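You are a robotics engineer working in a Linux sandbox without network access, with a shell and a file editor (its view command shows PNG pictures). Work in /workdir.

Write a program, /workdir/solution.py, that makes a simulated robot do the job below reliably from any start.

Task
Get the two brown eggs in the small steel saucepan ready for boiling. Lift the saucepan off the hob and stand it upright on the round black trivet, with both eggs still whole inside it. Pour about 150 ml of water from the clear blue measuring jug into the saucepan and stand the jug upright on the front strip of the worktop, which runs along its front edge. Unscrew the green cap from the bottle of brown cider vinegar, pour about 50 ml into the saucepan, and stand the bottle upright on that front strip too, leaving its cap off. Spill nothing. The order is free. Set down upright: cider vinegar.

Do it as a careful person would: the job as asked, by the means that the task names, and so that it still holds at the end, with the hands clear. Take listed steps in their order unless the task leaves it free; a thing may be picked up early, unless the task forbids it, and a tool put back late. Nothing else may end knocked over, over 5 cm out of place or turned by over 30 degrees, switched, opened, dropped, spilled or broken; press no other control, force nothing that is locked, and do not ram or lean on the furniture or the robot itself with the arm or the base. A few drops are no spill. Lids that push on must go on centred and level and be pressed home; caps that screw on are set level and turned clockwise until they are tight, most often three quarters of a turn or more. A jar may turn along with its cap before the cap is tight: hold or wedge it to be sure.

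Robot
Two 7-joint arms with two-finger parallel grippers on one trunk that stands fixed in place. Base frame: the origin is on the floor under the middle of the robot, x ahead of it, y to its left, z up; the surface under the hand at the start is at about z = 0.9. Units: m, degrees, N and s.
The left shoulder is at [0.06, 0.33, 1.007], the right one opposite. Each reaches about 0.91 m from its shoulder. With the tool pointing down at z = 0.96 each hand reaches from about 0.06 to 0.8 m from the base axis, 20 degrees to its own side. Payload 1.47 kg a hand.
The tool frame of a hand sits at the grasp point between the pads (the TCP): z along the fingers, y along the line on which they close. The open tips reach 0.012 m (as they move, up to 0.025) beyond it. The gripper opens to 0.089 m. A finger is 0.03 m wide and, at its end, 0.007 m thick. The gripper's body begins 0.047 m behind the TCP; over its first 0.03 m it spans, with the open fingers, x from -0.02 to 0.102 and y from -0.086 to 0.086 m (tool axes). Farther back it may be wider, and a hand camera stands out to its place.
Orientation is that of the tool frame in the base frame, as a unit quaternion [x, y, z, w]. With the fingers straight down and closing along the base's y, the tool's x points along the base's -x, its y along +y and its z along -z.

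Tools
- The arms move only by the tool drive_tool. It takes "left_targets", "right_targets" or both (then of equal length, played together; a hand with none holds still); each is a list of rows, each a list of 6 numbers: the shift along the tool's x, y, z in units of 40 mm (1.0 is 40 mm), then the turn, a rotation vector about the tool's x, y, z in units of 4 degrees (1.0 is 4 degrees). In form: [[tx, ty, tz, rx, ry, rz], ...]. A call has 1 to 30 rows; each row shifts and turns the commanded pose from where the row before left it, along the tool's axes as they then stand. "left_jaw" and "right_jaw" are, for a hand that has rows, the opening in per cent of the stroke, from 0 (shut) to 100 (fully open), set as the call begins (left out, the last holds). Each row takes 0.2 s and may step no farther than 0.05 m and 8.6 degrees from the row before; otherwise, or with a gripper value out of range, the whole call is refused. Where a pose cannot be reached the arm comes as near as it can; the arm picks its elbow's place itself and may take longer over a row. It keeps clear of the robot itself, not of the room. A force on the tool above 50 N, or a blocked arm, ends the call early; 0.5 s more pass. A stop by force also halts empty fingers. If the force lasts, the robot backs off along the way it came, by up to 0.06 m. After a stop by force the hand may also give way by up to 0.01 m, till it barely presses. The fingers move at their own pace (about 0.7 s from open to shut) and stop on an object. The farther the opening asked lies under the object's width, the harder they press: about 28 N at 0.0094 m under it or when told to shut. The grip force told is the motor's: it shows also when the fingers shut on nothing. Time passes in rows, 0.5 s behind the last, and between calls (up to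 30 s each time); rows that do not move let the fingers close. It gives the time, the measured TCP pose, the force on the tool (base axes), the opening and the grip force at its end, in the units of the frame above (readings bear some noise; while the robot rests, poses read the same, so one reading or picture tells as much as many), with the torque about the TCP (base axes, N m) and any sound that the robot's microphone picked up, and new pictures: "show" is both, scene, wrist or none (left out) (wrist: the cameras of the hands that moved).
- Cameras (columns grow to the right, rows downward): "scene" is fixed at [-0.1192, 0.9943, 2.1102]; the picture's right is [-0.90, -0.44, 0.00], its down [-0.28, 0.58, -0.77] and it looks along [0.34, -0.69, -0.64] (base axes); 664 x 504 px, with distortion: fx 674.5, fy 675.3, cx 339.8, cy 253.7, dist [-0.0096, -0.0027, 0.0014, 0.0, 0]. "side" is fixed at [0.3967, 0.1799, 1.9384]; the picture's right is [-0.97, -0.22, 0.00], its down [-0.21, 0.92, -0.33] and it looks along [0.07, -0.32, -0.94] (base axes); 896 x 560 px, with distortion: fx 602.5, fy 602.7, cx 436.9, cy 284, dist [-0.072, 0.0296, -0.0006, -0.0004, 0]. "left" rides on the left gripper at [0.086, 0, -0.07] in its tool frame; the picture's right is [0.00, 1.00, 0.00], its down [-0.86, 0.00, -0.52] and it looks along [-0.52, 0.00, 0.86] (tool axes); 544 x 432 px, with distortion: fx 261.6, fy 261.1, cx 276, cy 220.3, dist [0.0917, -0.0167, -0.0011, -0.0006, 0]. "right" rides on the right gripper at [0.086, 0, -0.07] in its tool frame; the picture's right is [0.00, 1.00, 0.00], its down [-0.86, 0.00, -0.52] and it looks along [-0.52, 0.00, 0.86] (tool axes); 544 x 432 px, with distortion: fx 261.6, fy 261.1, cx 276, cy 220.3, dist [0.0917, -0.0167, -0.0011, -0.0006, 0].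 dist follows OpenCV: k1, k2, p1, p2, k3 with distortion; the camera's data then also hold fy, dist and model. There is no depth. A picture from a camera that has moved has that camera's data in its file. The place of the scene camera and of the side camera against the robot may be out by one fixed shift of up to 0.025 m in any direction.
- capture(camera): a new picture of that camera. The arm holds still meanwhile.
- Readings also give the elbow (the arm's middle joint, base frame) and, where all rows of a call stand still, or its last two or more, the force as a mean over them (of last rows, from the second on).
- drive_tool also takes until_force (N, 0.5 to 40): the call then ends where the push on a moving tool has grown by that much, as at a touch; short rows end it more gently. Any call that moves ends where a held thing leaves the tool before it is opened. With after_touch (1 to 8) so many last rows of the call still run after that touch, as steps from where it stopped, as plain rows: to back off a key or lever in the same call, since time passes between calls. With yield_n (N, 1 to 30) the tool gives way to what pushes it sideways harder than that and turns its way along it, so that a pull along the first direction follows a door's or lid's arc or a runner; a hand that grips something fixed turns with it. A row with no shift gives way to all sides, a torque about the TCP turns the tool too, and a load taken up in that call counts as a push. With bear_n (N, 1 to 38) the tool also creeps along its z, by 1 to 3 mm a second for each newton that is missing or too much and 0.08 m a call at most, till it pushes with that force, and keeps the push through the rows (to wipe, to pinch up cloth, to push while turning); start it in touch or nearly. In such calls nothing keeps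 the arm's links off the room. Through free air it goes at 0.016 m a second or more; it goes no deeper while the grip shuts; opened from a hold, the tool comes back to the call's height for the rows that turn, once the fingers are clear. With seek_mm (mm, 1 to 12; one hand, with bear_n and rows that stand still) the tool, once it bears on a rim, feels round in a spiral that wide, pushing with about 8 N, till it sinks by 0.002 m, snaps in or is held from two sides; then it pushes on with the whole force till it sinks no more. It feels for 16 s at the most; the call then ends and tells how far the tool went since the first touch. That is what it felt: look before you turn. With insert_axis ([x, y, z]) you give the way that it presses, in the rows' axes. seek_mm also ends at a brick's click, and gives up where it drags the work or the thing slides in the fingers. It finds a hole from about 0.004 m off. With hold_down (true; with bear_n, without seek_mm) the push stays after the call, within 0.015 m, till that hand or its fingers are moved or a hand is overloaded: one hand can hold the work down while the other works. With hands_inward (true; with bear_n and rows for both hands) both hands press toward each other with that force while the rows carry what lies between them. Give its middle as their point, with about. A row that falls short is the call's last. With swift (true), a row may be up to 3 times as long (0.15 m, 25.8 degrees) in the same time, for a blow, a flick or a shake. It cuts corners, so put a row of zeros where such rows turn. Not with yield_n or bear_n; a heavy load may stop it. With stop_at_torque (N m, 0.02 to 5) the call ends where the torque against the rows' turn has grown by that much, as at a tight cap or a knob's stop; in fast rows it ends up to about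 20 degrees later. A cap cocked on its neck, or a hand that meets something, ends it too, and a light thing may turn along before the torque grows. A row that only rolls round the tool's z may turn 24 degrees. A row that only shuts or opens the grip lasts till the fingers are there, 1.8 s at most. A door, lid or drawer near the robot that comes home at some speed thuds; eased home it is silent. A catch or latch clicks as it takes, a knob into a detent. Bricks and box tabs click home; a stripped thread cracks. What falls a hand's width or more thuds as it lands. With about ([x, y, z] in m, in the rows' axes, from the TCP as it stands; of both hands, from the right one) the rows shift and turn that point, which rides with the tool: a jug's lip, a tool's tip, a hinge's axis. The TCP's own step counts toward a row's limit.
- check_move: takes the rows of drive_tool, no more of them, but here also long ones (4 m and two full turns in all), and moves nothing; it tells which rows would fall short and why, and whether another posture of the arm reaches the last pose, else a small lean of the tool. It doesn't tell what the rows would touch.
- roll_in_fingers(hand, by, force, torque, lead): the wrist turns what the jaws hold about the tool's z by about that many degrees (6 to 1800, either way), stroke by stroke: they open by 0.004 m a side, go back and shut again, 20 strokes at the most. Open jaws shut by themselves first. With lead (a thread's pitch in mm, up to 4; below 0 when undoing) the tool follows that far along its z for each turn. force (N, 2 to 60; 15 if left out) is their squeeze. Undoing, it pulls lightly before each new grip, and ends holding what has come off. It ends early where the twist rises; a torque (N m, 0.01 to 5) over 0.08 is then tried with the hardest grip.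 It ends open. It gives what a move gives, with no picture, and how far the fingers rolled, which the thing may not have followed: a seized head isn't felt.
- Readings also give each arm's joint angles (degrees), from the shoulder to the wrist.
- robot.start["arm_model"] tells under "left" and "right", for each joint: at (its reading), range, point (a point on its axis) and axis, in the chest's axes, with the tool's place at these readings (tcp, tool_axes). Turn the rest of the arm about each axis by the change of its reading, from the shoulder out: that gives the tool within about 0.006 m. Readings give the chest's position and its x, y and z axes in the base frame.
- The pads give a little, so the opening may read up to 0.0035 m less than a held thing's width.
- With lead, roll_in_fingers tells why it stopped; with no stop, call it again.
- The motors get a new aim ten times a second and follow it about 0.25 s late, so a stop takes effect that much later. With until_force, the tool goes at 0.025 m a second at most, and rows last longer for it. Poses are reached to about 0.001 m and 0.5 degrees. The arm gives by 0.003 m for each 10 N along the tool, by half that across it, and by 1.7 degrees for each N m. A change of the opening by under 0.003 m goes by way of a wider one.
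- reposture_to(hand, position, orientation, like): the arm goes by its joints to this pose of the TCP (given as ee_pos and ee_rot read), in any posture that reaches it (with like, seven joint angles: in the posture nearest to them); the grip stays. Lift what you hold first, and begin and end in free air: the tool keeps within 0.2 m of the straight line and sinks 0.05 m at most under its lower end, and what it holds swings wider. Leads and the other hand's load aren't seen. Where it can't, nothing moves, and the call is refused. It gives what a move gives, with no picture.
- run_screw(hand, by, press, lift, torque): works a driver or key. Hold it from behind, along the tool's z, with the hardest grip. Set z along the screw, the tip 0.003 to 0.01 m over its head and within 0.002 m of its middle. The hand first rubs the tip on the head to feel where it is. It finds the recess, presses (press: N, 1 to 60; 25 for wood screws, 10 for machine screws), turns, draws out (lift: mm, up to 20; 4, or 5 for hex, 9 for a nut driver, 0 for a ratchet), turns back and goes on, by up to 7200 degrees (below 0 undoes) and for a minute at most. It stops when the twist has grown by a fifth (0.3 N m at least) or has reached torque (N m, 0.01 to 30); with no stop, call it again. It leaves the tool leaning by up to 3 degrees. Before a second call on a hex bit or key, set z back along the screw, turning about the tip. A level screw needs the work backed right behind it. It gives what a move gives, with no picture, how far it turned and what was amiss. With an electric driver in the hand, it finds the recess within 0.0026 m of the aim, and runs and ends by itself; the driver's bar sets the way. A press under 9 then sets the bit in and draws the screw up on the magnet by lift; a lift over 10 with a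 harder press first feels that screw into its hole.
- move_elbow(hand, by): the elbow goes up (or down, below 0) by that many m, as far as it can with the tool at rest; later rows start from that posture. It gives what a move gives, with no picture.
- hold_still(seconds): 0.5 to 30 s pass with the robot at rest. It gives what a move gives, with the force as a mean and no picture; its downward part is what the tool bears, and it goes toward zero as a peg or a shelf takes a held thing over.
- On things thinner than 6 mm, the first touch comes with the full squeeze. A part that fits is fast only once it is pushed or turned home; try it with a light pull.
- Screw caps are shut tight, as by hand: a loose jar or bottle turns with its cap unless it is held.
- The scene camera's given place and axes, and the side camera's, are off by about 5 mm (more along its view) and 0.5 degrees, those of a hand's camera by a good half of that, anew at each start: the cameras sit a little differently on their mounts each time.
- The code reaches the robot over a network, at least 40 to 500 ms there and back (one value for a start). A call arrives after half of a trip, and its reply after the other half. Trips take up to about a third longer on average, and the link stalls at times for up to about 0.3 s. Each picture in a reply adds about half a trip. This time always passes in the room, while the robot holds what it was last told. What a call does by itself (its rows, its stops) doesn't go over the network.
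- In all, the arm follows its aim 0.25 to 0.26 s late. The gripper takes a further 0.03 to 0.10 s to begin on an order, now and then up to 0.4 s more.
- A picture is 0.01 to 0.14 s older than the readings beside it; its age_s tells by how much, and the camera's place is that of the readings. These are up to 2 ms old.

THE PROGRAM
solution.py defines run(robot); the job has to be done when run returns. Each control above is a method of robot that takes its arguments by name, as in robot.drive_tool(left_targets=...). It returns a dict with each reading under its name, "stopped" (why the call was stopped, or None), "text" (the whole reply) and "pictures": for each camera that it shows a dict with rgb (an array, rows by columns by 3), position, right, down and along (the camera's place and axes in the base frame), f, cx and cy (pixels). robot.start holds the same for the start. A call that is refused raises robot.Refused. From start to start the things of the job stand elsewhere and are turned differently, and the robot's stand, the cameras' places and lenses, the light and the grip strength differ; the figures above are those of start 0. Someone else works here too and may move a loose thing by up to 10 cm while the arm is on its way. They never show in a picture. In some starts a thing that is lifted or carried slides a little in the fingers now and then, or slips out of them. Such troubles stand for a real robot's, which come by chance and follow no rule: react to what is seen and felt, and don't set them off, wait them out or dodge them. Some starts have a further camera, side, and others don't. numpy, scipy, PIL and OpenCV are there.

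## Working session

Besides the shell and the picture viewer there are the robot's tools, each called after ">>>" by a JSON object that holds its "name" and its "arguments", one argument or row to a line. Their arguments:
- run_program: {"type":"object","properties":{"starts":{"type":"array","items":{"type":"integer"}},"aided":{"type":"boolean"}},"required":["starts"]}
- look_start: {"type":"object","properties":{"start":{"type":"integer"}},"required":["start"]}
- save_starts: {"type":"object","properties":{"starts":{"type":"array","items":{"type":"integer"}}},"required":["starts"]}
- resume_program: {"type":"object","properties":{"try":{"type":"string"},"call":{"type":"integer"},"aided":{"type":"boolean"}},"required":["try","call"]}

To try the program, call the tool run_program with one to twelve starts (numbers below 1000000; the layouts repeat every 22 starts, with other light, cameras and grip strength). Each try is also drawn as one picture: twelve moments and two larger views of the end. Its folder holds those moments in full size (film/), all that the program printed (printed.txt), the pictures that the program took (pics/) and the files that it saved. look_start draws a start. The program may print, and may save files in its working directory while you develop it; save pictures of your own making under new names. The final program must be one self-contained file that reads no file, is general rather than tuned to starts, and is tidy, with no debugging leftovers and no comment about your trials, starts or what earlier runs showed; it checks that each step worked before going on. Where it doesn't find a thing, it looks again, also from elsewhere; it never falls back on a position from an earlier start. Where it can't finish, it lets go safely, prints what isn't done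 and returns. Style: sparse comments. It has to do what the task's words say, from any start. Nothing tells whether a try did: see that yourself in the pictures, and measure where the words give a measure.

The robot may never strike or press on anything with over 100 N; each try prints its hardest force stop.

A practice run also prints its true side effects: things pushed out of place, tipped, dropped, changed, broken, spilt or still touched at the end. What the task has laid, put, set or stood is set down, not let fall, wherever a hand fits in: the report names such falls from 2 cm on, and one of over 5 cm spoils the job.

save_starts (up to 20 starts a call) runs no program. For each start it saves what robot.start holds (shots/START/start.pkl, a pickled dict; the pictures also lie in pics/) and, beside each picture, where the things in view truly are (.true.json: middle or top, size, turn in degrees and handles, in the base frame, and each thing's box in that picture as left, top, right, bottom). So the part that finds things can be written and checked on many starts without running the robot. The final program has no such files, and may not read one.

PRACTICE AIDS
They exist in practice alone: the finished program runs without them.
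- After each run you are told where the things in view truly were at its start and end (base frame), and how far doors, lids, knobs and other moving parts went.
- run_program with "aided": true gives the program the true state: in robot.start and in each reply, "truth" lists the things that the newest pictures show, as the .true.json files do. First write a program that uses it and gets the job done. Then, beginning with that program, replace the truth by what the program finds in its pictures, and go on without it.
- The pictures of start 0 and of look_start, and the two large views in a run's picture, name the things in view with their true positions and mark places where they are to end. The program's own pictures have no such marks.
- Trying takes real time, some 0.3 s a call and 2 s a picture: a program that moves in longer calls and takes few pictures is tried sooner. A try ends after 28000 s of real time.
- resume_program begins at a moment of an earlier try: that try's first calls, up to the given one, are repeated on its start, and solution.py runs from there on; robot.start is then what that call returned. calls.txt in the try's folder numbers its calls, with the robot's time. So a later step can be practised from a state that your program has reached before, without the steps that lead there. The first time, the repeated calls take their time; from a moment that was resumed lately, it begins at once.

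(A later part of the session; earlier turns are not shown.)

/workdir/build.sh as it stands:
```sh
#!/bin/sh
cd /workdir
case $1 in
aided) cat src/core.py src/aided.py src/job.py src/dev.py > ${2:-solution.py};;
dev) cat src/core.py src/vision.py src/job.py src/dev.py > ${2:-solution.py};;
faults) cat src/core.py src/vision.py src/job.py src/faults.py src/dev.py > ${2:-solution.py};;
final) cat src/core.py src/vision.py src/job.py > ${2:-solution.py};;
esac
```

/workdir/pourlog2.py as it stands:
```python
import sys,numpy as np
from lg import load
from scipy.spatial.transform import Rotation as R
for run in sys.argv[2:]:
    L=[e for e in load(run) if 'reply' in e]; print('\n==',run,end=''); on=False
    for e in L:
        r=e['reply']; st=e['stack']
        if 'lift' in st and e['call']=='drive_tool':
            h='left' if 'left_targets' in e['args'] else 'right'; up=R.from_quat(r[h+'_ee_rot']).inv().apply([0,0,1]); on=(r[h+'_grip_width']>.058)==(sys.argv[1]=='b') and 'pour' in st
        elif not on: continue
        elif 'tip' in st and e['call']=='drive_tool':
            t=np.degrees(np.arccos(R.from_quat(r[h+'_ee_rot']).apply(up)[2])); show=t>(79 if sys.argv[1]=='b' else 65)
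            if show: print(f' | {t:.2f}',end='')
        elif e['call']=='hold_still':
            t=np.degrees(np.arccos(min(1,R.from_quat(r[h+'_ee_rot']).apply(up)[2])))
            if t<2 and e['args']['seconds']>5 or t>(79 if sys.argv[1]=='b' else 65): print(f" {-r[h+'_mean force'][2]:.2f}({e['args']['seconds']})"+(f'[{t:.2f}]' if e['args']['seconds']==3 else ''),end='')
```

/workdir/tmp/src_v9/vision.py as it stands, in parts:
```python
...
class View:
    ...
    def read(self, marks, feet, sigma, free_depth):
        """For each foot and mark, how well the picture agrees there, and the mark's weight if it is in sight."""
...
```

>>> {"name": "run_program", "arguments": {
  "starts": [440,441,442,443,444,445,446,447,450,458,460,461],
  "aided": true
}}

```text
start 440: the program ran to its end; ended at 360 s after 133 calls; force stops 0; side effects: none; picture: runs/010_start440/film.png
truly, at the start (base frame, m): small saucepan middle [0.739, -0.095, 0.996], turned -176.0 degrees; trivet middle [0.405, -0.092, 0.909], turned 65.0 degrees; measuring jug middle [0.411, -0.405, 0.972], turned -29.0 degrees; front worktop strip top [0.385, -0.05, 0.9], turned -90.0 degrees; cider vinegar bottle middle [0.402, 0.121, 1.016], turned -124.0 degrees; lid middle [0.402, 0.121, 1.127], turned -124.0 degrees; back left burner knob middle [0.569, 0.047, 0.916], turned to 0.0 degrees (shut 0.0, open 150.0)
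truly, at the end (base frame, m): small saucepan middle [0.331, -0.098, 0.964], turned -179.0 degrees; trivet middle [0.405, -0.092, 0.909], turned 65.0 degrees; measuring jug middle [0.392, -0.411, 0.972], turned -56.0 degrees; front worktop strip top [0.385, -0.05, 0.9], turned -90.0 degrees; cider vinegar bottle middle [0.382, 0.156, 1.016], turned -129.0 degrees; lid middle [0.383, 0.361, 0.909], turned -57.0 degrees
truly, parts that move: back left burner knob turns from 0 (shut) to 150 (open) degrees: 0 at the start, 0 to 0 on the way, 0 at the end; back right burner knob turns from 0 (shut) to 150 (open) degrees: 0 at the start, 0 to 0 on the way, 0 at the end; front right burner knob turns from 0 (shut) to 150 (open) degrees: 0 at the start, 0 to 0 on the way, 0 at the end; middle burner knob turns from 0 (shut) to 150 (open) degrees: 0 at the start, 0 to 0 on the way, 0 at the end; front left burner knob turns from 0 (shut) to 150 (open) degrees: 0 at the start, 0 to 0 on the way, 0 at the end
faults 0 ['far']
inject bottle [-0.051 -0.059  0.   ] t 36.2
inject pan [-0.072 -0.057  0.   ] t 125.4
inject jug [ 0.044 -0.055  0.   ] t 166.9
inject bottle [0.043 0.086 0.   ] t 238.7
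The eggs are ready for boiling.

start 441: the program ran to its end; ended at 383 s after 148 calls; force stops 0; side effects: none; picture: runs/010_start441/film.png
truly, at the start (base frame, m): small saucepan middle [0.789, -0.045, 0.996], turned -176.0 degrees; trivet middle [0.484, -0.016, 0.909], turned -49.0 degrees; measuring jug middle [0.502, -0.299, 0.972], turned -80.0 degrees; front worktop strip top [0.435, 0.0, 0.9], turned -90.0 degrees; cider vinegar bottle middle [0.454, 0.18, 1.016], turned -25.0 degrees; lid middle [0.454, 0.18, 1.127], turned -25.0 degrees; front right burner knob middle [0.619, -0.101, 0.916], turned to 0.0 degrees (shut 0.0, open 150.0); back right burner knob middle [0.619, -0.167, 0.916], turned to 0.0 degrees (shut 0.0, open 150.0); back left burner knob middle [0.619, 0.097, 0.916], turned to 0.0 degrees (shut 0.0, open 150.0); middle burner knob middle [0.619, -0.035, 0.916], turned to 0.0 degrees (shut 0.0, open 150.0); front left burner knob middle [0.619, 0.031, 0.916], turned to 0.0 degrees (shut 0.0, open 150.0)
truly, at the end (base frame, m): small saucepan middle [0.407, -0.017, 0.964], turned 180.0 degrees; trivet middle [0.484, -0.016, 0.909], turned -49.0 degrees; measuring jug middle [0.445, -0.334, 0.972], turned -62.0 degrees; front worktop strip top [0.435, 0.0, 0.9], turned -90.0 degrees; cider vinegar bottle middle [0.437, 0.195, 1.016], turned -33.0 degrees; lid middle [0.437, 0.4, 0.909], turned 19.0 degrees
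truly, parts that move: front right burner knob turns from 0 (shut) to 150 (open) degrees: 0 at the start, 0 to 0 on the way, 0 at the end; back right burner knob turns from 0 (shut) to 150 (open) degrees: 0 at the start, 0 to 0 on the way, 0 at the end; back left burner knob turns from 0 (shut) to 150 (open) degrees: 0 at the start, 0 to 0 on the way, 0 at the end; middle burner knob turns from 0 (shut) to 150 (open) degrees: 0 at the start, 0 to 0 on the way, 0 at the end; front left burner knob turns from 0 (shut) to 150 (open) degrees: 0 at the start, 0 to 0 on the way, 0 at the end
faults 1 ['near']
inject bottle [ 0.046 -0.015  0.   ] t 37.2
inject pan [-0.04   0.074  0.   ] t 139.1
inject jug [-0.034  0.01   0.   ] t 179.9
inject bottle [0.013 0.043 0.   ] t 254.0
The eggs are ready for boiling.

start 442: the program ran to its end; ended at 1381 s after 227 calls; force stops 0; side effects: none; picture: runs/010_start442/film.png
truly, at the start (base frame, m): small saucepan middle [0.839, -0.095, 0.996], turned -176.0 degrees; trivet middle [0.434, -0.081, 0.909], turned 82.0 degrees; measuring jug middle [0.563, -0.317, 0.972], turned 0.0 degrees; front worktop strip top [0.485, -0.05, 0.9], turned -90.0 degrees; cider vinegar bottle middle [0.496, 0.117, 1.016], turned 25.0 degrees; lid middle [0.496, 0.117, 1.127], turned 25.0 degrees
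truly, at the end (base frame, m): small saucepan middle [0.363, -0.065, 0.964], turned 165.0 degrees; trivet middle [0.434, -0.081, 0.909], turned 82.0 degrees; measuring jug middle [0.492, -0.374, 0.972], turned -57.0 degrees; front worktop strip top [0.485, -0.05, 0.9], turned -90.0 degrees; cider vinegar bottle middle [0.483, 0.121, 1.016], turned 25.0 degrees; lid middle [0.482, 0.318, 0.909], turned -95.0 degrees
truly, parts that move: back right burner knob turns from 0 (shut) to 150 (open) degrees: 0 at the start, 0 to 0 on the way, 0 at the end; front right burner knob turns from 0 (shut) to 150 (open) degrees: 0 at the start, 0 to 0 on the way, 0 at the end; middle burner knob turns from 0 (shut) to 150 (open) degrees: 0 at the start, 0 to 0 on the way, 0 at the end; back left burner knob turns from 0 (shut) to 150 (open) degrees: 0 at the start, 0 to 0 on the way, 0 at the end; front left burner knob turns from 0 (shut) to 150 (open) degrees: 0 at the start, 0 to 0 on the way, 0 at the end
faults 2 ['trivet', 'real']
inject trivet [-0.004  0.058  0.   ] t 134.2
inject trivet [0.064 0.041 0.   ] t 140.3
Poured 154 ml of water.
Poured 57 ml of vinegar.
The eggs are ready for boiling.

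start 443: the program ran to its end; ended at 381 s after 140 calls; force stops 0; side effects: none; picture: runs/010_start443/film.png
truly, at the start (base frame, m): small saucepan middle [0.839, 0.105, 0.996], turned -176.0 degrees; trivet middle [0.458, 0.119, 0.909], turned -72.0 degrees; measuring jug middle [0.551, -0.128, 0.972], turned -9.0 degrees; front worktop strip top [0.485, 0.15, 0.9], turned -90.0 degrees; cider vinegar bottle middle [0.533, 0.37, 1.016], turned 91.0 degrees; lid middle [0.533, 0.37, 1.127], turned 91.0 degrees
truly, at the end (base frame, m): small saucepan middle [0.389, 0.102, 0.964], turned -165.0 degrees; trivet middle [0.458, 0.119, 0.909], turned -72.0 degrees; measuring jug middle [0.5, -0.168, 0.972], turned -20.0 degrees; front worktop strip top [0.485, 0.15, 0.9], turned -90.0 degrees; cider vinegar bottle middle [0.487, 0.358, 1.016], turned 75.0 degrees; lid middle [0.486, 0.601, 0.909], turned 82.0 degrees
truly, parts that move: back left burner knob turns from 0 (shut) to 150 (open) degrees: 0 at the start, 0 to 0 on the way, 0 at the end; front left burner knob turns from 0 (shut) to 150 (open) degrees: 0 at the start, 0 to 0 on the way, 0 at the end; middle burner knob turns from 0 (shut) to 150 (open) degrees: 0 at the start, 0 to 0 on the way, 0 at the end; front right burner knob turns from 0 (shut) to 150 (open) degrees: 0 at the start, 0 to 0 on the way, 0 at the end; back right burner knob turns from 0 (shut) to 150 (open) degrees: 0 at the start, 0 to 0 on the way, 0 at the end; second narrow unit drawer slides from 0 (shut) to 660 (open) mm: 0 at the start, 0 to 0 on the way, 0 at the end
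faults 3 ['far', 'trivet']
inject bottle [-0.063 -0.036  0.   ] t 37.1
inject pan [-0.074  0.01   0.   ] t 130.0
inject trivet [0.048 0.042 0.   ] t 148.7
inject trivet [ 0.055 -0.015  0.   ] t 154.6
inject jug [-0.026 -0.074  0.   ] t 170.2
inject bottle [ 0.01 -0.07  0.  ] t 244.4
The eggs are ready for boiling.

start 444: the program ran to its end; ended at 454 s after 165 calls; force stops 0; side effects: none; picture: runs/010_start444/film.png
truly, at the start (base frame, m): small saucepan middle [0.839, 0.155, 0.996], turned -176.0 degrees; trivet middle [0.515, 0.187, 0.909], turned 90.0 degrees; measuring jug middle [0.49, -0.139, 0.972], turned -87.0 degrees; front worktop strip top [0.485, 0.2, 0.9], turned -90.0 degrees; cider vinegar bottle middle [0.552, 0.407, 1.016], turned 152.0 degrees; lid middle [0.552, 0.407, 1.127], turned 152.0 degrees; back right burner knob middle [0.669, 0.033, 0.916], turned to 0.0 degrees (shut 0.0, open 150.0); front right burner knob middle [0.669, 0.099, 0.916], turned to 0.0 degrees (shut 0.0, open 150.0); middle burner knob middle [0.669, 0.165, 0.916], turned to 0.0 degrees (shut 0.0, open 150.0)
truly, at the end (base frame, m): small saucepan middle [0.447, 0.142, 0.964], turned -150.0 degrees; trivet middle [0.515, 0.187, 0.909], turned 90.0 degrees; measuring jug middle [0.48, -0.136, 0.972], turned -127.0 degrees; front worktop strip top [0.485, 0.2, 0.9], turned -90.0 degrees; cider vinegar bottle middle [0.484, 0.405, 1.016], turned 114.0 degrees; lid middle [0.484, 0.599, 0.909], turned 102.0 degrees
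truly, parts that move: back right burner knob turns from 0 (shut) to 150 (open) degrees: 0 at the start, 0 to 0 on the way, 0 at the end; front right burner knob turns from 0 (shut) to 150 (open) degrees: 0 at the start, 0 to 0 on the way, 0 at the end; middle burner knob turns from 0 (shut) to 150 (open) degrees: 0 at the start, 0 to 0 on the way, 0 at the end; front left burner knob turns from 0 (shut) to 150 (open) degrees: 0 at the start, 0 to 0 on the way, 0 at the end; back left burner knob turns from 0 (shut) to 150 (open) degrees: 0 at the start, 0 to 0 on the way, 0 at the end
faults 4 ['near']
inject bottle [-0.089 -0.025  0.   ] t 39.7
inject pan [-0.076  0.036  0.   ] t 135.1
inject jug [0.031 0.063 0.   ] t 178.2
inject bottle [-0.062  0.001  0.   ] t 320.3
The eggs are ready for boiling.

start 445: the program ran to its end; ended at 665 s after 225 calls; force stops 0; side effects: none; picture: runs/010_start445/film.png
truly, at the start (base frame, m): small saucepan middle [0.839, 0.105, 0.996], turned -176.0 degrees; trivet middle [0.493, 0.017, 0.909], turned 94.0 degrees; measuring jug middle [0.518, -0.196, 0.972], turned 92.0 degrees; front worktop strip top [0.485, 0.15, 0.9], turned -90.0 degrees; cider vinegar bottle middle [0.55, 0.296, 1.016], turned 11.0 degrees; lid middle [0.55, 0.296, 1.127], turned 11.0 degrees
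truly, at the end (base frame, m): small saucepan middle [0.419, -0.005, 0.964], turned -163.0 degrees; trivet middle [0.493, 0.017, 0.909], turned 94.0 degrees; measuring jug middle [0.478, -0.254, 0.972], turned -115.0 degrees; front worktop strip top [0.485, 0.15, 0.9], turned -90.0 degrees; cider vinegar bottle middle [0.451, 0.278, 1.016], turned 30.0 degrees; lid middle [0.486, 0.482, 0.909], turned 21.0 degrees
truly, parts that move: back left burner knob turns from 0 (shut) to 150 (open) degrees: 0 at the start, 0 to 0 on the way, 0 at the end; front left burner knob turns from 0 (shut) to 150 (open) degrees: 0 at the start, 0 to 0 on the way, 0 at the end; middle burner knob turns from 0 (shut) to 150 (open) degrees: 0 at the start, 0 to 0 on the way, 0 at the end; front right burner knob turns from 0 (shut) to 150 (open) degrees: 0 at the start, 0 to 0 on the way, 0 at the end; back right burner knob turns from 0 (shut) to 150 (open) degrees: 0 at the start, 0 to 0 on the way, 0 at the end; top wide unit pan drawer slides from 0 (shut) to 660 (open) mm: 0 at the start, 0 to 0 on the way, 0 at the end; top narrow unit drawer slides from 0 (shut) to 660 (open) mm: 0 at the start, 0 to 0 on the way, 0 at the end; second narrow unit drawer slides from 0 (shut) to 660 (open) mm: 0 at the start, 0 to 0 on the way, 0 at the end
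faults 5 ['trouble']
inject {'trouble'} pan t 173.3 z 0.985
Trying again: injected
inject {'trouble'} jug t 308.9 z 0.931
Trying again: injected
inject {'trouble'} bottle t 493.9 z 0.931
Trying again: injected
The eggs are ready for boiling.

start 446: the program ran to its end; ended at 337 s after 131 calls; force stops 0; side effects: none; picture: runs/010_start446/film.png
truly, at the start (base frame, m): small saucepan middle [0.789, 0.055, 0.996], turned -176.0 degrees; trivet middle [0.487, 0.043, 0.909], turned -179.0 degrees; measuring jug middle [0.462, -0.164, 0.972], turned -164.0 degrees; front worktop strip top [0.435, 0.1, 0.9], turned -90.0 degrees; cider vinegar bottle middle [0.476, 0.259, 1.016], turned 42.0 degrees; lid middle [0.476, 0.259, 1.127], turned 42.0 degrees
truly, at the end (base frame, m): small saucepan middle [0.418, 0.02, 0.964], turned -164.0 degrees; trivet middle [0.487, 0.043, 0.909], turned -179.0 degrees; measuring jug middle [0.442, -0.251, 0.972], turned -59.0 degrees; front worktop strip top [0.435, 0.1, 0.9], turned -90.0 degrees; cider vinegar bottle middle [0.434, 0.281, 1.016], turned 38.0 degrees; lid middle [0.434, 0.48, 0.909], turned -86.0 degrees
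truly, parts that move: back right burner knob turns from 0 (shut) to 150 (open) degrees: 0 at the start, 0 to 0 on the way, 0 at the end; cooker hood high fan button slides from 0 (shut) to 2 (open) mm: -0 at the start, -0 to -0 on the way, -0 at the end; cooker hood low fan button slides from 0 (shut) to 2 (open) mm: -0 at the start, -0 to -0 on the way, -0 at the end; cooker hood light button slides from 0 (shut) to 2 (open) mm: -0 at the start, -0 to -0 on the way, -0 at the end; back left burner knob turns from 0 (shut) to 150 (open) degrees: 0 at the start, 0 to 0 on the way, 0 at the end; front left burner knob turns from 0 (shut) to 150 (open) degrees: 0 at the start, 0 to 0 on the way, 0 at the end; middle burner knob turns from 0 (shut) to 150 (open) degrees: 0 at the start, 0 to 0 on the way, 0 at the end; front right burner knob turns from 0 (shut) to 150 (open) degrees: 0 at the start, 0 to 0 on the way, 0 at the end
faults 6 ['slide']
inject {'slide'} jug t 182.2 z 0.931
inject {'slide'} bottle t 262.8 z 0.931
The eggs are ready for boiling.

start 447: the program ran to its end; ended at 491 s after 187 calls; force stops 0; side effects: none; picture: runs/010_start447/film.png
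truly, at the start (base frame, m): small saucepan middle [0.789, 0.106, 0.996], turned -175.0 degrees; trivet middle [0.476, 0.106, 0.909], turned 168.0 degrees; measuring jug middle [0.455, -0.171, 0.972], turned -47.0 degrees; front worktop strip top [0.435, 0.15, 0.9], turned -90.0 degrees; cider vinegar bottle middle [0.503, 0.324, 1.016], turned 123.0 degrees; lid middle [0.503, 0.324, 1.127], turned 123.0 degrees; back right burner knob middle [0.619, -0.017, 0.916], turned to 0.0 degrees (shut 0.0, open 150.0)
truly, at the end (base frame, m): small saucepan middle [0.398, 0.086, 0.964], turned -165.0 degrees; trivet middle [0.476, 0.106, 0.909], turned 168.0 degrees; measuring jug middle [0.439, -0.173, 0.972], turned -59.0 degrees; front worktop strip top [0.435, 0.15, 0.9], turned -90.0 degrees; cider vinegar bottle middle [0.465, 0.324, 1.016], turned 129.0 degrees; lid middle [0.431, 0.52, 0.909], turned -45.0 degrees
truly, parts that move: back right burner knob turns from 0 (shut) to 150 (open) degrees: 0 at the start, 0 to 0 on the way, 0 at the end; back left burner knob turns from 0 (shut) to 150 (open) degrees: 0 at the start, 0 to 0 on the way, 0 at the end; front left burner knob turns from 0 (shut) to 150 (open) degrees: 0 at the start, 0 to 0 on the way, 0 at the end; middle burner knob turns from 0 (shut) to 150 (open) degrees: 0 at the start, 0 to 0 on the way, 0 at the end; front right burner knob turns from 0 (shut) to 150 (open) degrees: 0 at the start, 0 to 0 on the way, 0 at the end
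faults 7 ['drop']
inject {'drop'} jug t 184.0 z 0.93
Trying again: injected drop
inject {'drop'} bottle t 326.3 z 0.93
Trying again: injected drop
The eggs are ready for boiling.

start 450: the program ran to its end; ended at 427 s after 165 calls; force stops 0; side effects: none; picture: runs/010_start450/film.png
truly, at the start (base frame, m): small saucepan middle [0.789, -0.045, 0.996], turned -176.0 degrees; trivet middle [0.412, -0.073, 0.909], turned -71.0 degrees; measuring jug middle [0.493, -0.306, 0.972], turned -158.0 degrees; front worktop strip top [0.435, 0.0, 0.9], turned -90.0 degrees; cider vinegar bottle middle [0.461, 0.155, 1.016], turned 65.0 degrees; lid middle [0.461, 0.155, 1.127], turned 65.0 degrees
truly, at the end (base frame, m): small saucepan middle [0.339, -0.052, 0.964], turned 166.0 degrees; trivet middle [0.412, -0.073, 0.909], turned -71.0 degrees; measuring jug middle [0.447, -0.364, 0.972], turned -20.0 degrees; front worktop strip top [0.435, 0.0, 0.9], turned -90.0 degrees; cider vinegar bottle middle [0.429, 0.157, 1.016], turned 56.0 degrees; lid middle [0.432, 0.359, 0.909], turned 97.0 degrees; back left burner knob middle [0.619, 0.097, 0.916], turned to 0.0 degrees (shut 0.0, open 150.0)
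truly, parts that move: back right burner knob turns from 0 (shut) to 150 (open) degrees: 0 at the start, 0 to 0 on the way, 0 at the end; front right burner knob turns from 0 (shut) to 150 (open) degrees: 0 at the start, 0 to 0 on the way, 0 at the end; cooker hood light button slides from 0 (shut) to 2 (open) mm: -0 at the start, -0 to -0 on the way, -0 at the end; middle burner knob turns from 0 (shut) to 150 (open) degrees: 0 at the start, 0 to 0 on the way, 0 at the end; back left burner knob turns from 0 (shut) to 150 (open) degrees: 0 at the start, 0 to 0 on the way, 0 at the end; front left burner knob turns from 0 (shut) to 150 (open) degrees: 0 at the start, 0 to 0 on the way, 0 at the end
faults 10 ['slide', 'pan']
inject pan [ 0.031 -0.009  0.   ] t 192.1
inject {'slide'} jug t 194.2 z 0.929
Trying again: the jug does not hang freely in the hand
inject {'slide'} bottle t 360.3 z 0.93
The eggs are ready for boiling.

start 458: the program ran to its end; ended at 644 s after 221 calls; force stops 0; side effects: none; picture: runs/010_start458/film.png
truly, at the start (base frame, m): small saucepan middle [0.839, 0.105, 0.996], turned -176.0 degrees; trivet middle [0.452, 0.062, 0.909], turned 133.0 degrees; measuring jug middle [0.51, -0.195, 0.972], turned -90.0 degrees; front worktop strip top [0.485, 0.15, 0.9], turned -90.0 degrees; cider vinegar bottle middle [0.497, 0.315, 1.016], turned 15.0 degrees; lid middle [0.497, 0.315, 1.127], turned 15.0 degrees
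truly, at the end (base frame, m): small saucepan middle [0.382, 0.045, 0.964], turned -165.0 degrees; trivet middle [0.452, 0.062, 0.909], turned 133.0 degrees; measuring jug middle [0.492, -0.254, 0.972], turned -59.0 degrees; front worktop strip top [0.485, 0.15, 0.9], turned -90.0 degrees; cider vinegar bottle middle [0.484, 0.323, 1.016], turned -19.0 degrees; lid middle [0.485, 0.561, 0.909], turned -15.0 degrees
truly, parts that move: back left burner knob turns from 0 (shut) to 150 (open) degrees: 0 at the start, 0 to 0 on the way, 0 at the end; front left burner knob turns from 0 (shut) to 150 (open) degrees: 0 at the start, 0 to 0 on the way, 0 at the end; middle burner knob turns from 0 (shut) to 150 (open) degrees: 0 at the start, 0 to 0 on the way, 0 at the end; front right burner knob turns from 0 (shut) to 150 (open) degrees: 0 at the start, 0 to 0 on the way, 0 at the end; back right burner knob turns from 0 (shut) to 150 (open) degrees: 0 at the start, 0 to 0 on the way, 0 at the end
faults 18 ['drop', 'near']
inject bottle [-0.064  0.047  0.   ] t 40.3
inject pan [-0.042 -0.054  0.   ] t 163.3
Trying again: no clear way for the arm
inject jug [0.035 0.034 0.   ] t 259.8
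inject {'drop'} jug t 306.4 z 0.93
Trying again: injected drop
inject bottle [-0.051 -0.052  0.   ] t 419.1
inject {'drop'} bottle t 484.6 z 0.93
Trying again: injected drop
The eggs are ready for boiling.

start 460: the program ran to its end; ended at 425 s after 161 calls; force stops 0; side effects: none; picture: runs/010_start460/film.png
truly, at the start (base frame, m): small saucepan middle [0.839, 0.105, 0.996], turned -176.0 degrees; trivet middle [0.549, 0.08, 0.909], turned 11.0 degrees; measuring jug middle [0.542, -0.142, 0.972], turned -33.0 degrees; front worktop strip top [0.485, 0.15, 0.9], turned -90.0 degrees; cider vinegar bottle middle [0.554, 0.308, 1.016], turned -143.0 degrees; lid middle [0.554, 0.308, 1.127], turned -143.0 degrees
truly, at the end (base frame, m): small saucepan middle [0.466, 0.043, 0.964], turned -167.0 degrees; trivet middle [0.549, 0.08, 0.909], turned 11.0 degrees; measuring jug middle [0.496, -0.411, 0.972], turned -62.0 degrees; front worktop strip top [0.485, 0.15, 0.9], turned -90.0 degrees; cider vinegar bottle middle [0.483, 0.325, 1.016], turned -152.0 degrees; lid middle [0.484, 0.481, 0.909], turned 147.0 degrees
truly, parts that move: back left burner knob turns from 0 (shut) to 150 (open) degrees: 0 at the start, 0 to 0 on the way, 0 at the end; front left burner knob turns from 0 (shut) to 150 (open) degrees: 0 at the start, 0 to 0 on the way, 0 at the end; middle burner knob turns from 0 (shut) to 150 (open) degrees: 0 at the start, 0 to 0 on the way, 0 at the end; front right burner knob turns from 0 (shut) to 150 (open) degrees: 0 at the start, 0 to 0 on the way, 0 at the end; back right burner knob turns from 0 (shut) to 150 (open) degrees: 0 at the start, 0 to 0 on the way, 0 at the end; top wide unit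 pan drawer slides from 0 (shut) to 660 (open) mm: 0 at the start, 0 to 0 on the way, 0 at the end
faults 20 ['near', 'trivet']
inject bottle [-0.011  0.059  0.   ] t 35.9
Trying again: no clear way for the arm
inject pan [-0.055 -0.008  0.   ] t 165.8
inject trivet [-0.074  0.025  0.   ] t 190.3
inject trivet [-0.014  0.042  0.   ] t 196.4
inject jug [ 0.03 -0.08  0.  ] t 212.1
inject bottle [-0.015  0.028  0.   ] t 291.9
The eggs are ready for boiling.

start 461: the program ran to its end; ended at 1370 s after 246 calls; force stops 0; side effects: none; picture: runs/010_start461/film.png
truly, at the start (base frame, m): small saucepan middle [0.789, 0.105, 0.996], turned -176.0 degrees; trivet middle [0.439, 0.191, 0.909], turned 7.0 degrees; measuring jug middle [0.501, -0.167, 0.972], turned 118.0 degrees; front worktop strip top [0.435, 0.15, 0.9], turned -90.0 degrees; cider vinegar bottle middle [0.465, 0.368, 1.016], turned 13.0 degrees; lid middle [0.465, 0.368, 1.127], turned 13.0 degrees
truly, at the end (base frame, m): small saucepan middle [0.385, 0.137, 0.964], turned -136.0 degrees; trivet middle [0.439, 0.191, 0.909], turned 7.0 degrees; measuring jug middle [0.449, -0.039, 0.972], turned 5.0 degrees; front worktop strip top [0.435, 0.15, 0.9], turned -90.0 degrees; cider vinegar bottle middle [0.434, 0.401, 1.016], turned -2.0 degrees; lid middle [0.433, 0.561, 0.909], turned 171.0 degrees
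truly, parts that move: cooker hood high fan button slides from 0 (shut) to 2 (open) mm: -0 at the start, -0 to -0 on the way, -0 at the end; cooker hood low fan button slides from 0 (shut) to 2 (open) mm: -0 at the start, -0 to -0 on the way, -0 at the end; back left burner knob turns from 0 (shut) to 150 (open) degrees: 0 at the start, 0 to 0 on the way, 0 at the end; front left burner knob turns from 0 (shut) to 150 (open) degrees: 0 at the start, 0 to 0 on the way, 0 at the end; middle burner knob turns from 0 (shut) to 150 (open) degrees: 0 at the start, 0 to 0 on the way, 0 at the end; front right burner knob turns from 0 (shut) to 150 (open) degrees: 0 at the start, 0 to 0 on the way, 0 at the end; back right burner knob turns from 0 (shut) to 150 (open) degrees: 0 at the start, 0 to 0 on the way, 0 at the end
faults 21 ['far', 'real']
inject bottle [-0.065  0.034  0.   ] t 36.5
inject pan [-0.034 -0.068  0.   ] t 115.0
Trying again: no clear way for the arm
inject jug [-0.024 -0.073  0.   ] t 188.3
Poured 149 ml of water.
inject bottle [-0.005  0.084  0.   ] t 589.9
Poured 49 ml of vinegar.
The eggs are ready for boiling.
```

```bash
cd /workdir; export OMP_NUM_THREADS=1 OPENBLAS_NUM_THREADS=1; python pourlog2.py b start442 start461 | cut -c1-1200; python pourlog2.py j start442 start461 | cut -c1-1200; echo; grep -E '"note"' runs/010_start460/log.jsonl | sed -n 12,34p | cut -c1-200; cat tmp/rnd_*.txt | wc -l; grep -hE "UNDONE|BAD|no clear|no free|Trying" tmp/rnd_*.txt | cut -c1-420
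```

```text
== start442 7.42(30) 7.36(30) 7.31(30) | 80.11 7.28(10) | 81.04 7.19(10) | 81.16 7.13(5.279476724430856) | 81.48 7.05(5.534318722392114) | 81.58 7.15(2.603635745837572) | 82.13 6.95(5.279476724430856) | 79.07 6.96(4) 6.88(15) 6.93(30) 6.92(30) | 82.48 7.20(1.329425756031256) | 79.81 6.80(4) 6.98(15) 6.95(30) 6.90(30) | 82.64 6.85(1.329425756031279) | 79.46 6.80(4) 6.84(15) 6.79(30) 6.81(30) 6.86(15)
== start461 7.40(30) 7.42(30) 7.37(30) | 79.01 7.41(10) | 80.26 7.24(10) | 81.26 7.18(9.781685355079833) | 81.26 7.07(4.430003397893289) | 81.60 7.04(5.194529391777087) | 82.01 7.08(2.773530411145062) | 79.21 7.15(4) 6.99(15) 7.01(30) 7.10(30) | 82.21 7.03(3.7928984029901205) | 79.49 6.93(4) 6.93(15) 6.93(30) 6.91(30) 6.97(15)

== start442 4.00(30) 4.02(30) | 67.88 3.39(10) | 65.17 3.25(4) 3.26(15) | 72.22 2.78(10) | 69.18 2.55(4) 2.67(15) 2.68(30) | 72.96 2.65(3.606014271151892) | 70.16 2.61(4) 2.60(15) 2.64(30) | 73.54 2.65(2.5866462793068337) | 71.06 2.61(4) 2.59(15) 2.59(30) | 73.92 2.56(1.3124362895005106) | 71.21 2.62(4) 2.53(15) 2.50(30) 2.58(15)
== start461 4.02(30) 4.03(30) | 68.42 3.13(10) | 65.26 3.09(4) 3.09(15) | 71.94 2.68(10) | 69.14 2.66(4) 2.64(15) 2.65(30) | 72.63 2.65(2.459225280326187) | 69.27 2.54(4) 2.56(15) 2.56(30) 2.62(15)

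{"n": 34, "note": {"checked": "bottle", "change": false}}
{"n": 56, "note": {"found": "cap", "sure": true, "at": [0.4791, 0.4826, 0.9], "yaw": 0.0, "agree": 1.0, "sight": 1.0, "edge": 0.3540000000000002}}
{"n": 61, "note": {"checked": "pan", "change": true}}
{"n": 64, "note": {"found": "pan", "sure": true, "at": [0.9209, 0.1181, 0.95], "yaw": -174.0, "agree": 0.93, "sight": 0.95, "edge": 0.3540000000000002}}
{"n": 66, "note": {"found": "pan", "sure": true, "at": [0.9219, 0.1171, 0.95], "yaw": -175.0, "agree": 0.91, "sight": 0.93, "edge": 0.3540000000000002}}
{"n": 68, "note": {"checked": "pan", "change": false}}
{"n": 74, "note": {"checked": "trivet", "change": true}}
{"n": 74, "note": {"found": "trivet", "sure": true, "at": [0.55, 0.0788, 0.9], "yaw": 0.0, "agree": 0.71, "sight": 1.0, "edge": 0.3540000000000002}}
{"n": 76, "note": {"checked": "trivet", "change": true}}
{"n": 76, "note": {"found": "trivet", "sure": true, "at": [0.5468, 0.0639, 0.9], "yaw": 0.0, "agree": 0.49, "sight": 0.68, "edge": 0.3540000000000002}}
{"n": 78, "note": {"checked": "trivet", "change": false}}
{"n": 83, "note": {"found": "pan", "sure": true, "at": [0.5408, 0.0675, 0.918], "yaw": -166.0, "agree": 0.98, "sight": 0.91, "edge": 0.3540000000000002}}
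{"n": 88, "note": {"checked": "jug", "change": true}}
{"n": 91, "note": {"found": "jug", "sure": true, "at": [0.5304, -0.1305, 0.9], "yaw": -32.5, "agree": 0.69, "sight": 0.6, "edge": 0.3540000000000002}}
{"n": 93, "note": {"found": "jug", "sure": true, "at": [0.5284, -0.1325, 0.9], "yaw": -32.0, "agree": 0.73, "sight": 0.54, "edge": 0.3540000000000002}}
{"n": 95, "note": {"checked": "jug", "change": false}}
{"n": 102, "note": {"checked": "pan", "change": false}}
{"n": 106, "note": {"checked": "pan", "change": false}}
{"n": 115, "note": {"found": "jug", "sure": true, "at": [0.488, -0.3964, 0.9], "yaw": -60.5, "agree": 0.86, "sight": 0.54, "edge": 0.3540000000000002}}
{"n": 120, "note": {"checked": "bottle", "change": true}}
{"n": 123, "note": {"found": "bottle", "sure": true, "at": [0.5595, 0.3059, 0.9], "yaw": 0.0, "agree": 0.76, "sight": 1.0, "edge": 0.3540000000000002}}
{"n": 125, "note": {"found": "bottle", "sure": true, "at": [0.5595, 0.3049, 0.9], "yaw": 0.0, "agree": 0.65, "sight": 1.0, "edge": 0.3540000000000002}}
{"n": 127, "note": {"checked": "bottle", "change": false}}
0cat: 'tmp/rnd_*.txt': No such file or directory
grep: tmp/rnd_*.txt: No such file or directory
```

```bash
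cd /workdir && cat bg.sh; nohup setsid ./bg.sh 1000 1099 >/dev/null 2>&1 &
sleep 100; cd /workdir; ls tmp/rnd_*; cat tmp/rnd_* | cut -c1-300; ./build.sh final; python -m pyflakes solution.py 2>&1 | head; awk '{ if (length($0)>120) print FILENAME": "FNR": "length($0) }' src/core.py src/vision.py src/job.py | wc -l; awk '{ if (length($0)>125) print FILENAME": "FNR": "length($0) }' src/core.py src/vision.py src/job.py
```

```text
#!/bin/sh
cd /workdir; export OMP_NUM_THREADS=1 OPENBLAS_NUM_THREADS=1
python3 tplan.py $(seq $1 2 $2) > tmp/rnd_$1.txt 2>&1 &
python3 tplan.py $(seq $(($1+1)) 2 $2) > tmp/rnd_$(($1+1)).txt 2>&1
python3.13: No module named pyflakes
24
src/core.py: 327: 126
src/core.py: 331: 126
src/vision.py: 23: 134
src/vision.py: 39: 128
src/vision.py: 114: 127
src/vision.py: 115: 129
src/vision.py: 187: 128
src/vision.py: 266: 133ls: cannot access 'tmp/rnd_*': No such file or directory
cat: 'tmp/rnd_*': No such file or directory
```

View /workdir/runs/010_start461/film.png

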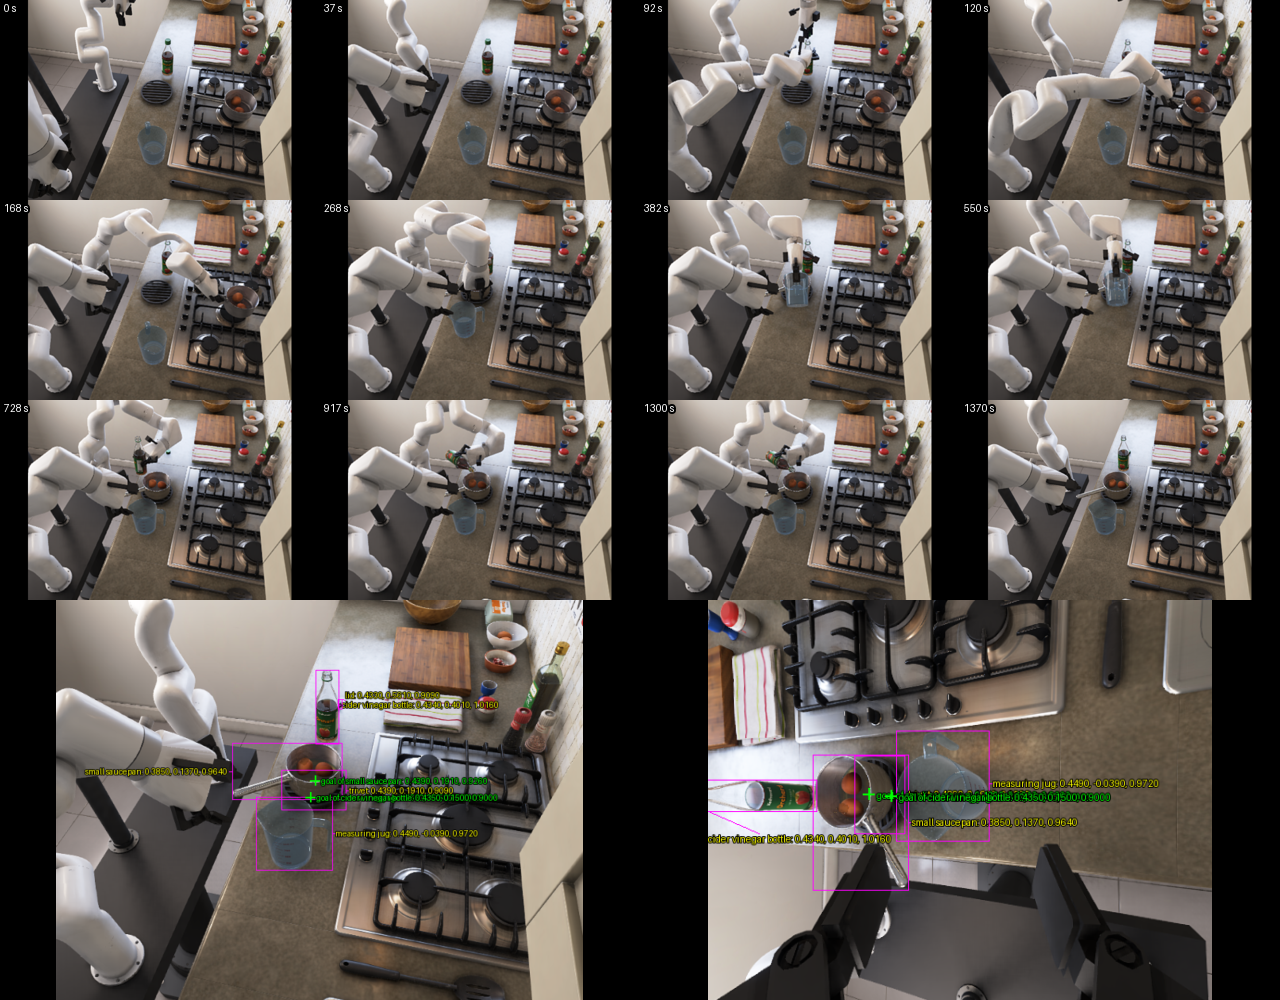

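```bash
cd /workdir && which setsid nohup; ls -l bg.sh; (sh bg.sh 1000 1099 > tmp/bg.err 2>&1 &) ; sleep 70; cat tmp/bg.err; cat tmp/rnd_* | cut -c1-300
```

```text
/bin/nohup
-rwxr-xr-x 1 agent agent 195 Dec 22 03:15 bg.sh
1000 (0.29, 0.06) ok sim 1078 cpu 49 r:bottle h99 >None c0.8 | l:cap h-70 >None c1.6 | l:pan h4 >195 c1.5 | r:jug80 h7 >75 c4.1 | !Poured 150 ml of water. | l:bottle h-86 >300 c2.9 | !Poured 50 ml of vinegar. []
1001 (0.3, -0.14) ok sim 1082 cpu 52 [home r [-12.  -2. -51.  77.  37. 105. -47.]] | r:bottle h69 >None c0.9 | l:cap h-40 >None c2.3 | [home r [-13.  -2. -50.  77.  37. 105. -47.]] | r:pan h4 >240 c3.9 | [home r [-12.  -2. -51.  77.  37. 105. -47.]] | r:jug80 h-3 >180 c3.8 | !Poured 150 ml of water.which: no setsid in (/usr/local/sbin:/usr/local/bin:/usr/sbin:/usr/bin:/sbin:/bin)
```

```bash
cd /workdir && awk '{ if (length($0)>120) print FILENAME":"FNR": "$0 }' src/core.py src/vision.py src/job.py; python - <<'E'
import ast,collections,re
src=open('solution.py').read(); t=ast.parse(src)
words=collections.Counter(re.findall(r'[A-Za-z_][A-Za-z_0-9]*',src))
defs=set()
for n in ast.walk(t):
    if isinstance(n,(ast.FunctionDef,ast.ClassDef)): defs.add(n.name)
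    if isinstance(n,ast.Name) and isinstance(n.ctx,ast.Store): defs.add(n.id)
    if isinstance(n,ast.Attribute) and isinstance(n.ctx,ast.Store): defs.add(n.attr)
print('once:',[d for d in defs if words[d]<2])
for f in ast.walk(t):
    if isinstance(f,ast.FunctionDef):
        st={n.id for n in ast.walk(f) if isinstance(n,ast.Name) and isinstance(n.ctx,ast.Store)}|{a.arg for a in f.args.args}
        ld={n.id for n in ast.walk(f) if isinstance(n,ast.Name) and isinstance(n.ctx,ast.Load)}
        u=st-ld-{'_','self'}
        if u: print(f.name,u)
E
```

```text
src/core.py:220:             "jug": [(0, JUG_RADIUS, JUG_HEIGHT), (0.07, 0.014, 0.138), (0.089, 0.014, 0.138), (-0.047, 0.025, JUG_HEIGHT)],
src/core.py:287:         gap = np.min([to_furniture, gap_between(spheres, partner, PARTNER_RADII), self.room.gap_to_things(spheres, skip),
src/core.py:327:             cost[alive] = np.maximum(cost[alive], np.where((left < 0.002) & (height > ends[0, alive] - 0.04), strain, np.inf))
src/core.py:331:         slots = (inverse.reshape(-1, 1) * len(seeds) + np.argsort(cost.reshape(len(unique), -1))[inverse.ravel(), :6]).ravel()
src/core.py:362:         own = np.array([option.cost for option in options]) + min(self.whim, 3) * self.dice.uniform(0, 0.6, len(options))
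src/core.py:364:         return [Plan(costs[i], hand, options[index[i]], aims[i]) for i in np.argsort(costs)[:1] if np.isfinite(costs[i])]
src/vision.py:23:         source = cv2.initUndistortRectifyMap(self.lens, np.array(picture["dist"], float), None, self.lens, self.size, cv2.CV_32FC2)[0]
src/vision.py:24:         rgb = cv2.remap(picture["rgb"].astype(np.float32), source, None, cv2.INTER_LINEAR, borderMode=cv2.BORDER_REPLICATE)
src/vision.py:26:         self.free_depth = np.where(np.all((source > 2) & (source < np.subtract(self.size, 3)), -1), 9, 0).astype(np.float32)
src/vision.py:39:             mask = cv2.fillConvexPoly(np.zeros(free_depth.shape, np.uint8), cv2.convexHull(np.int32(self.pixels(in_camera))), 1)
src/vision.py:114:     offsets = normals * np.hypot(half_width * normals[..., 1:2], half_thickness * np.hypot(normals[..., :1], normals[..., 2:]))
src/vision.py:115:     return np.hstack([middle + offsets, middle - offsets]), np.hstack([normals, -normals]), np.ones((len(eyes), 2 * len(middle)))
src/vision.py:171:     vinegar = joined(flanks(eyes, (0.105, 0.0318), (0.125, 0.0318), 4), wall_end(eyes, ring(0.0315, 0.118, 16), 0, True))
src/vision.py:187:     neck = joined(loop(eyes, band), loop(eyes, ring(0.012, BOTTLE_HEIGHT, 12)), flanks(eyes, (0.2, 0.0135), (0.233, 0.0135), 3))
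src/vision.py:249:         around = np.array(sorted(product(range(-2, 3), range(-2, 3), range(-2, 3) if turned else [0]), key=np.linalg.norm))
src/vision.py:266:         scores = np.hstack([self.judge(self.feet(part), step, False)[0] for part in np.array_split(places, 1 + len(places) // 2500)])
src/vision.py:287:         return self.within((self.room.edge + 0.01, self.room.edge + (0.7 if self.name == "pan" else 0.32)), (-0.75, 0.75))
src/vision.py:326:         view.cover(view.free_depth, carried(tool, np.array(list(product((-0.02, 0.036), (-0.07, 0.07), (-0.05, -0.048))))))
src/vision.py:363:         return match.sight > 0.35 and (match.agreement < 0.3 or distance(match.foot, self.room.things[name]) > tolerance)
src/job.py:123:                 route = self.enter_any(hand, [[at @ pointing(0, 59), shift(0.06) @ at @ pointing(0, 35)] for at in places])
src/job.py:240:             places.append((crowding(self.room, name, foot) + 15 * abs(depth) + 4 * abs(y - toward) + abs(spin) / 200, foot))
src/job.py:283:         spots = product([0.25], range(0, 360, 30)) if name in HANDLED else product((0.15, 0.2, 0.3, 0.4, -0.2, -0.3), [0])
src/job.py:299:             places = [(cost_from(name, foot) + crowding(self.room, name, foot), foot) for foot in self.other_places(name)]
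src/job.py:362:                 options.append(Option([pose @ grip.tool for pose in path] + way_out(grip, foot), cost, grip, 180 + spin))
once: ['run', 'CLEAR_HEIGHT', 'at_height']
trivet_look {'turned'}
closure_look {'turned'}
open_bottle_look {'turned'}
cap_look {'turned'}
```

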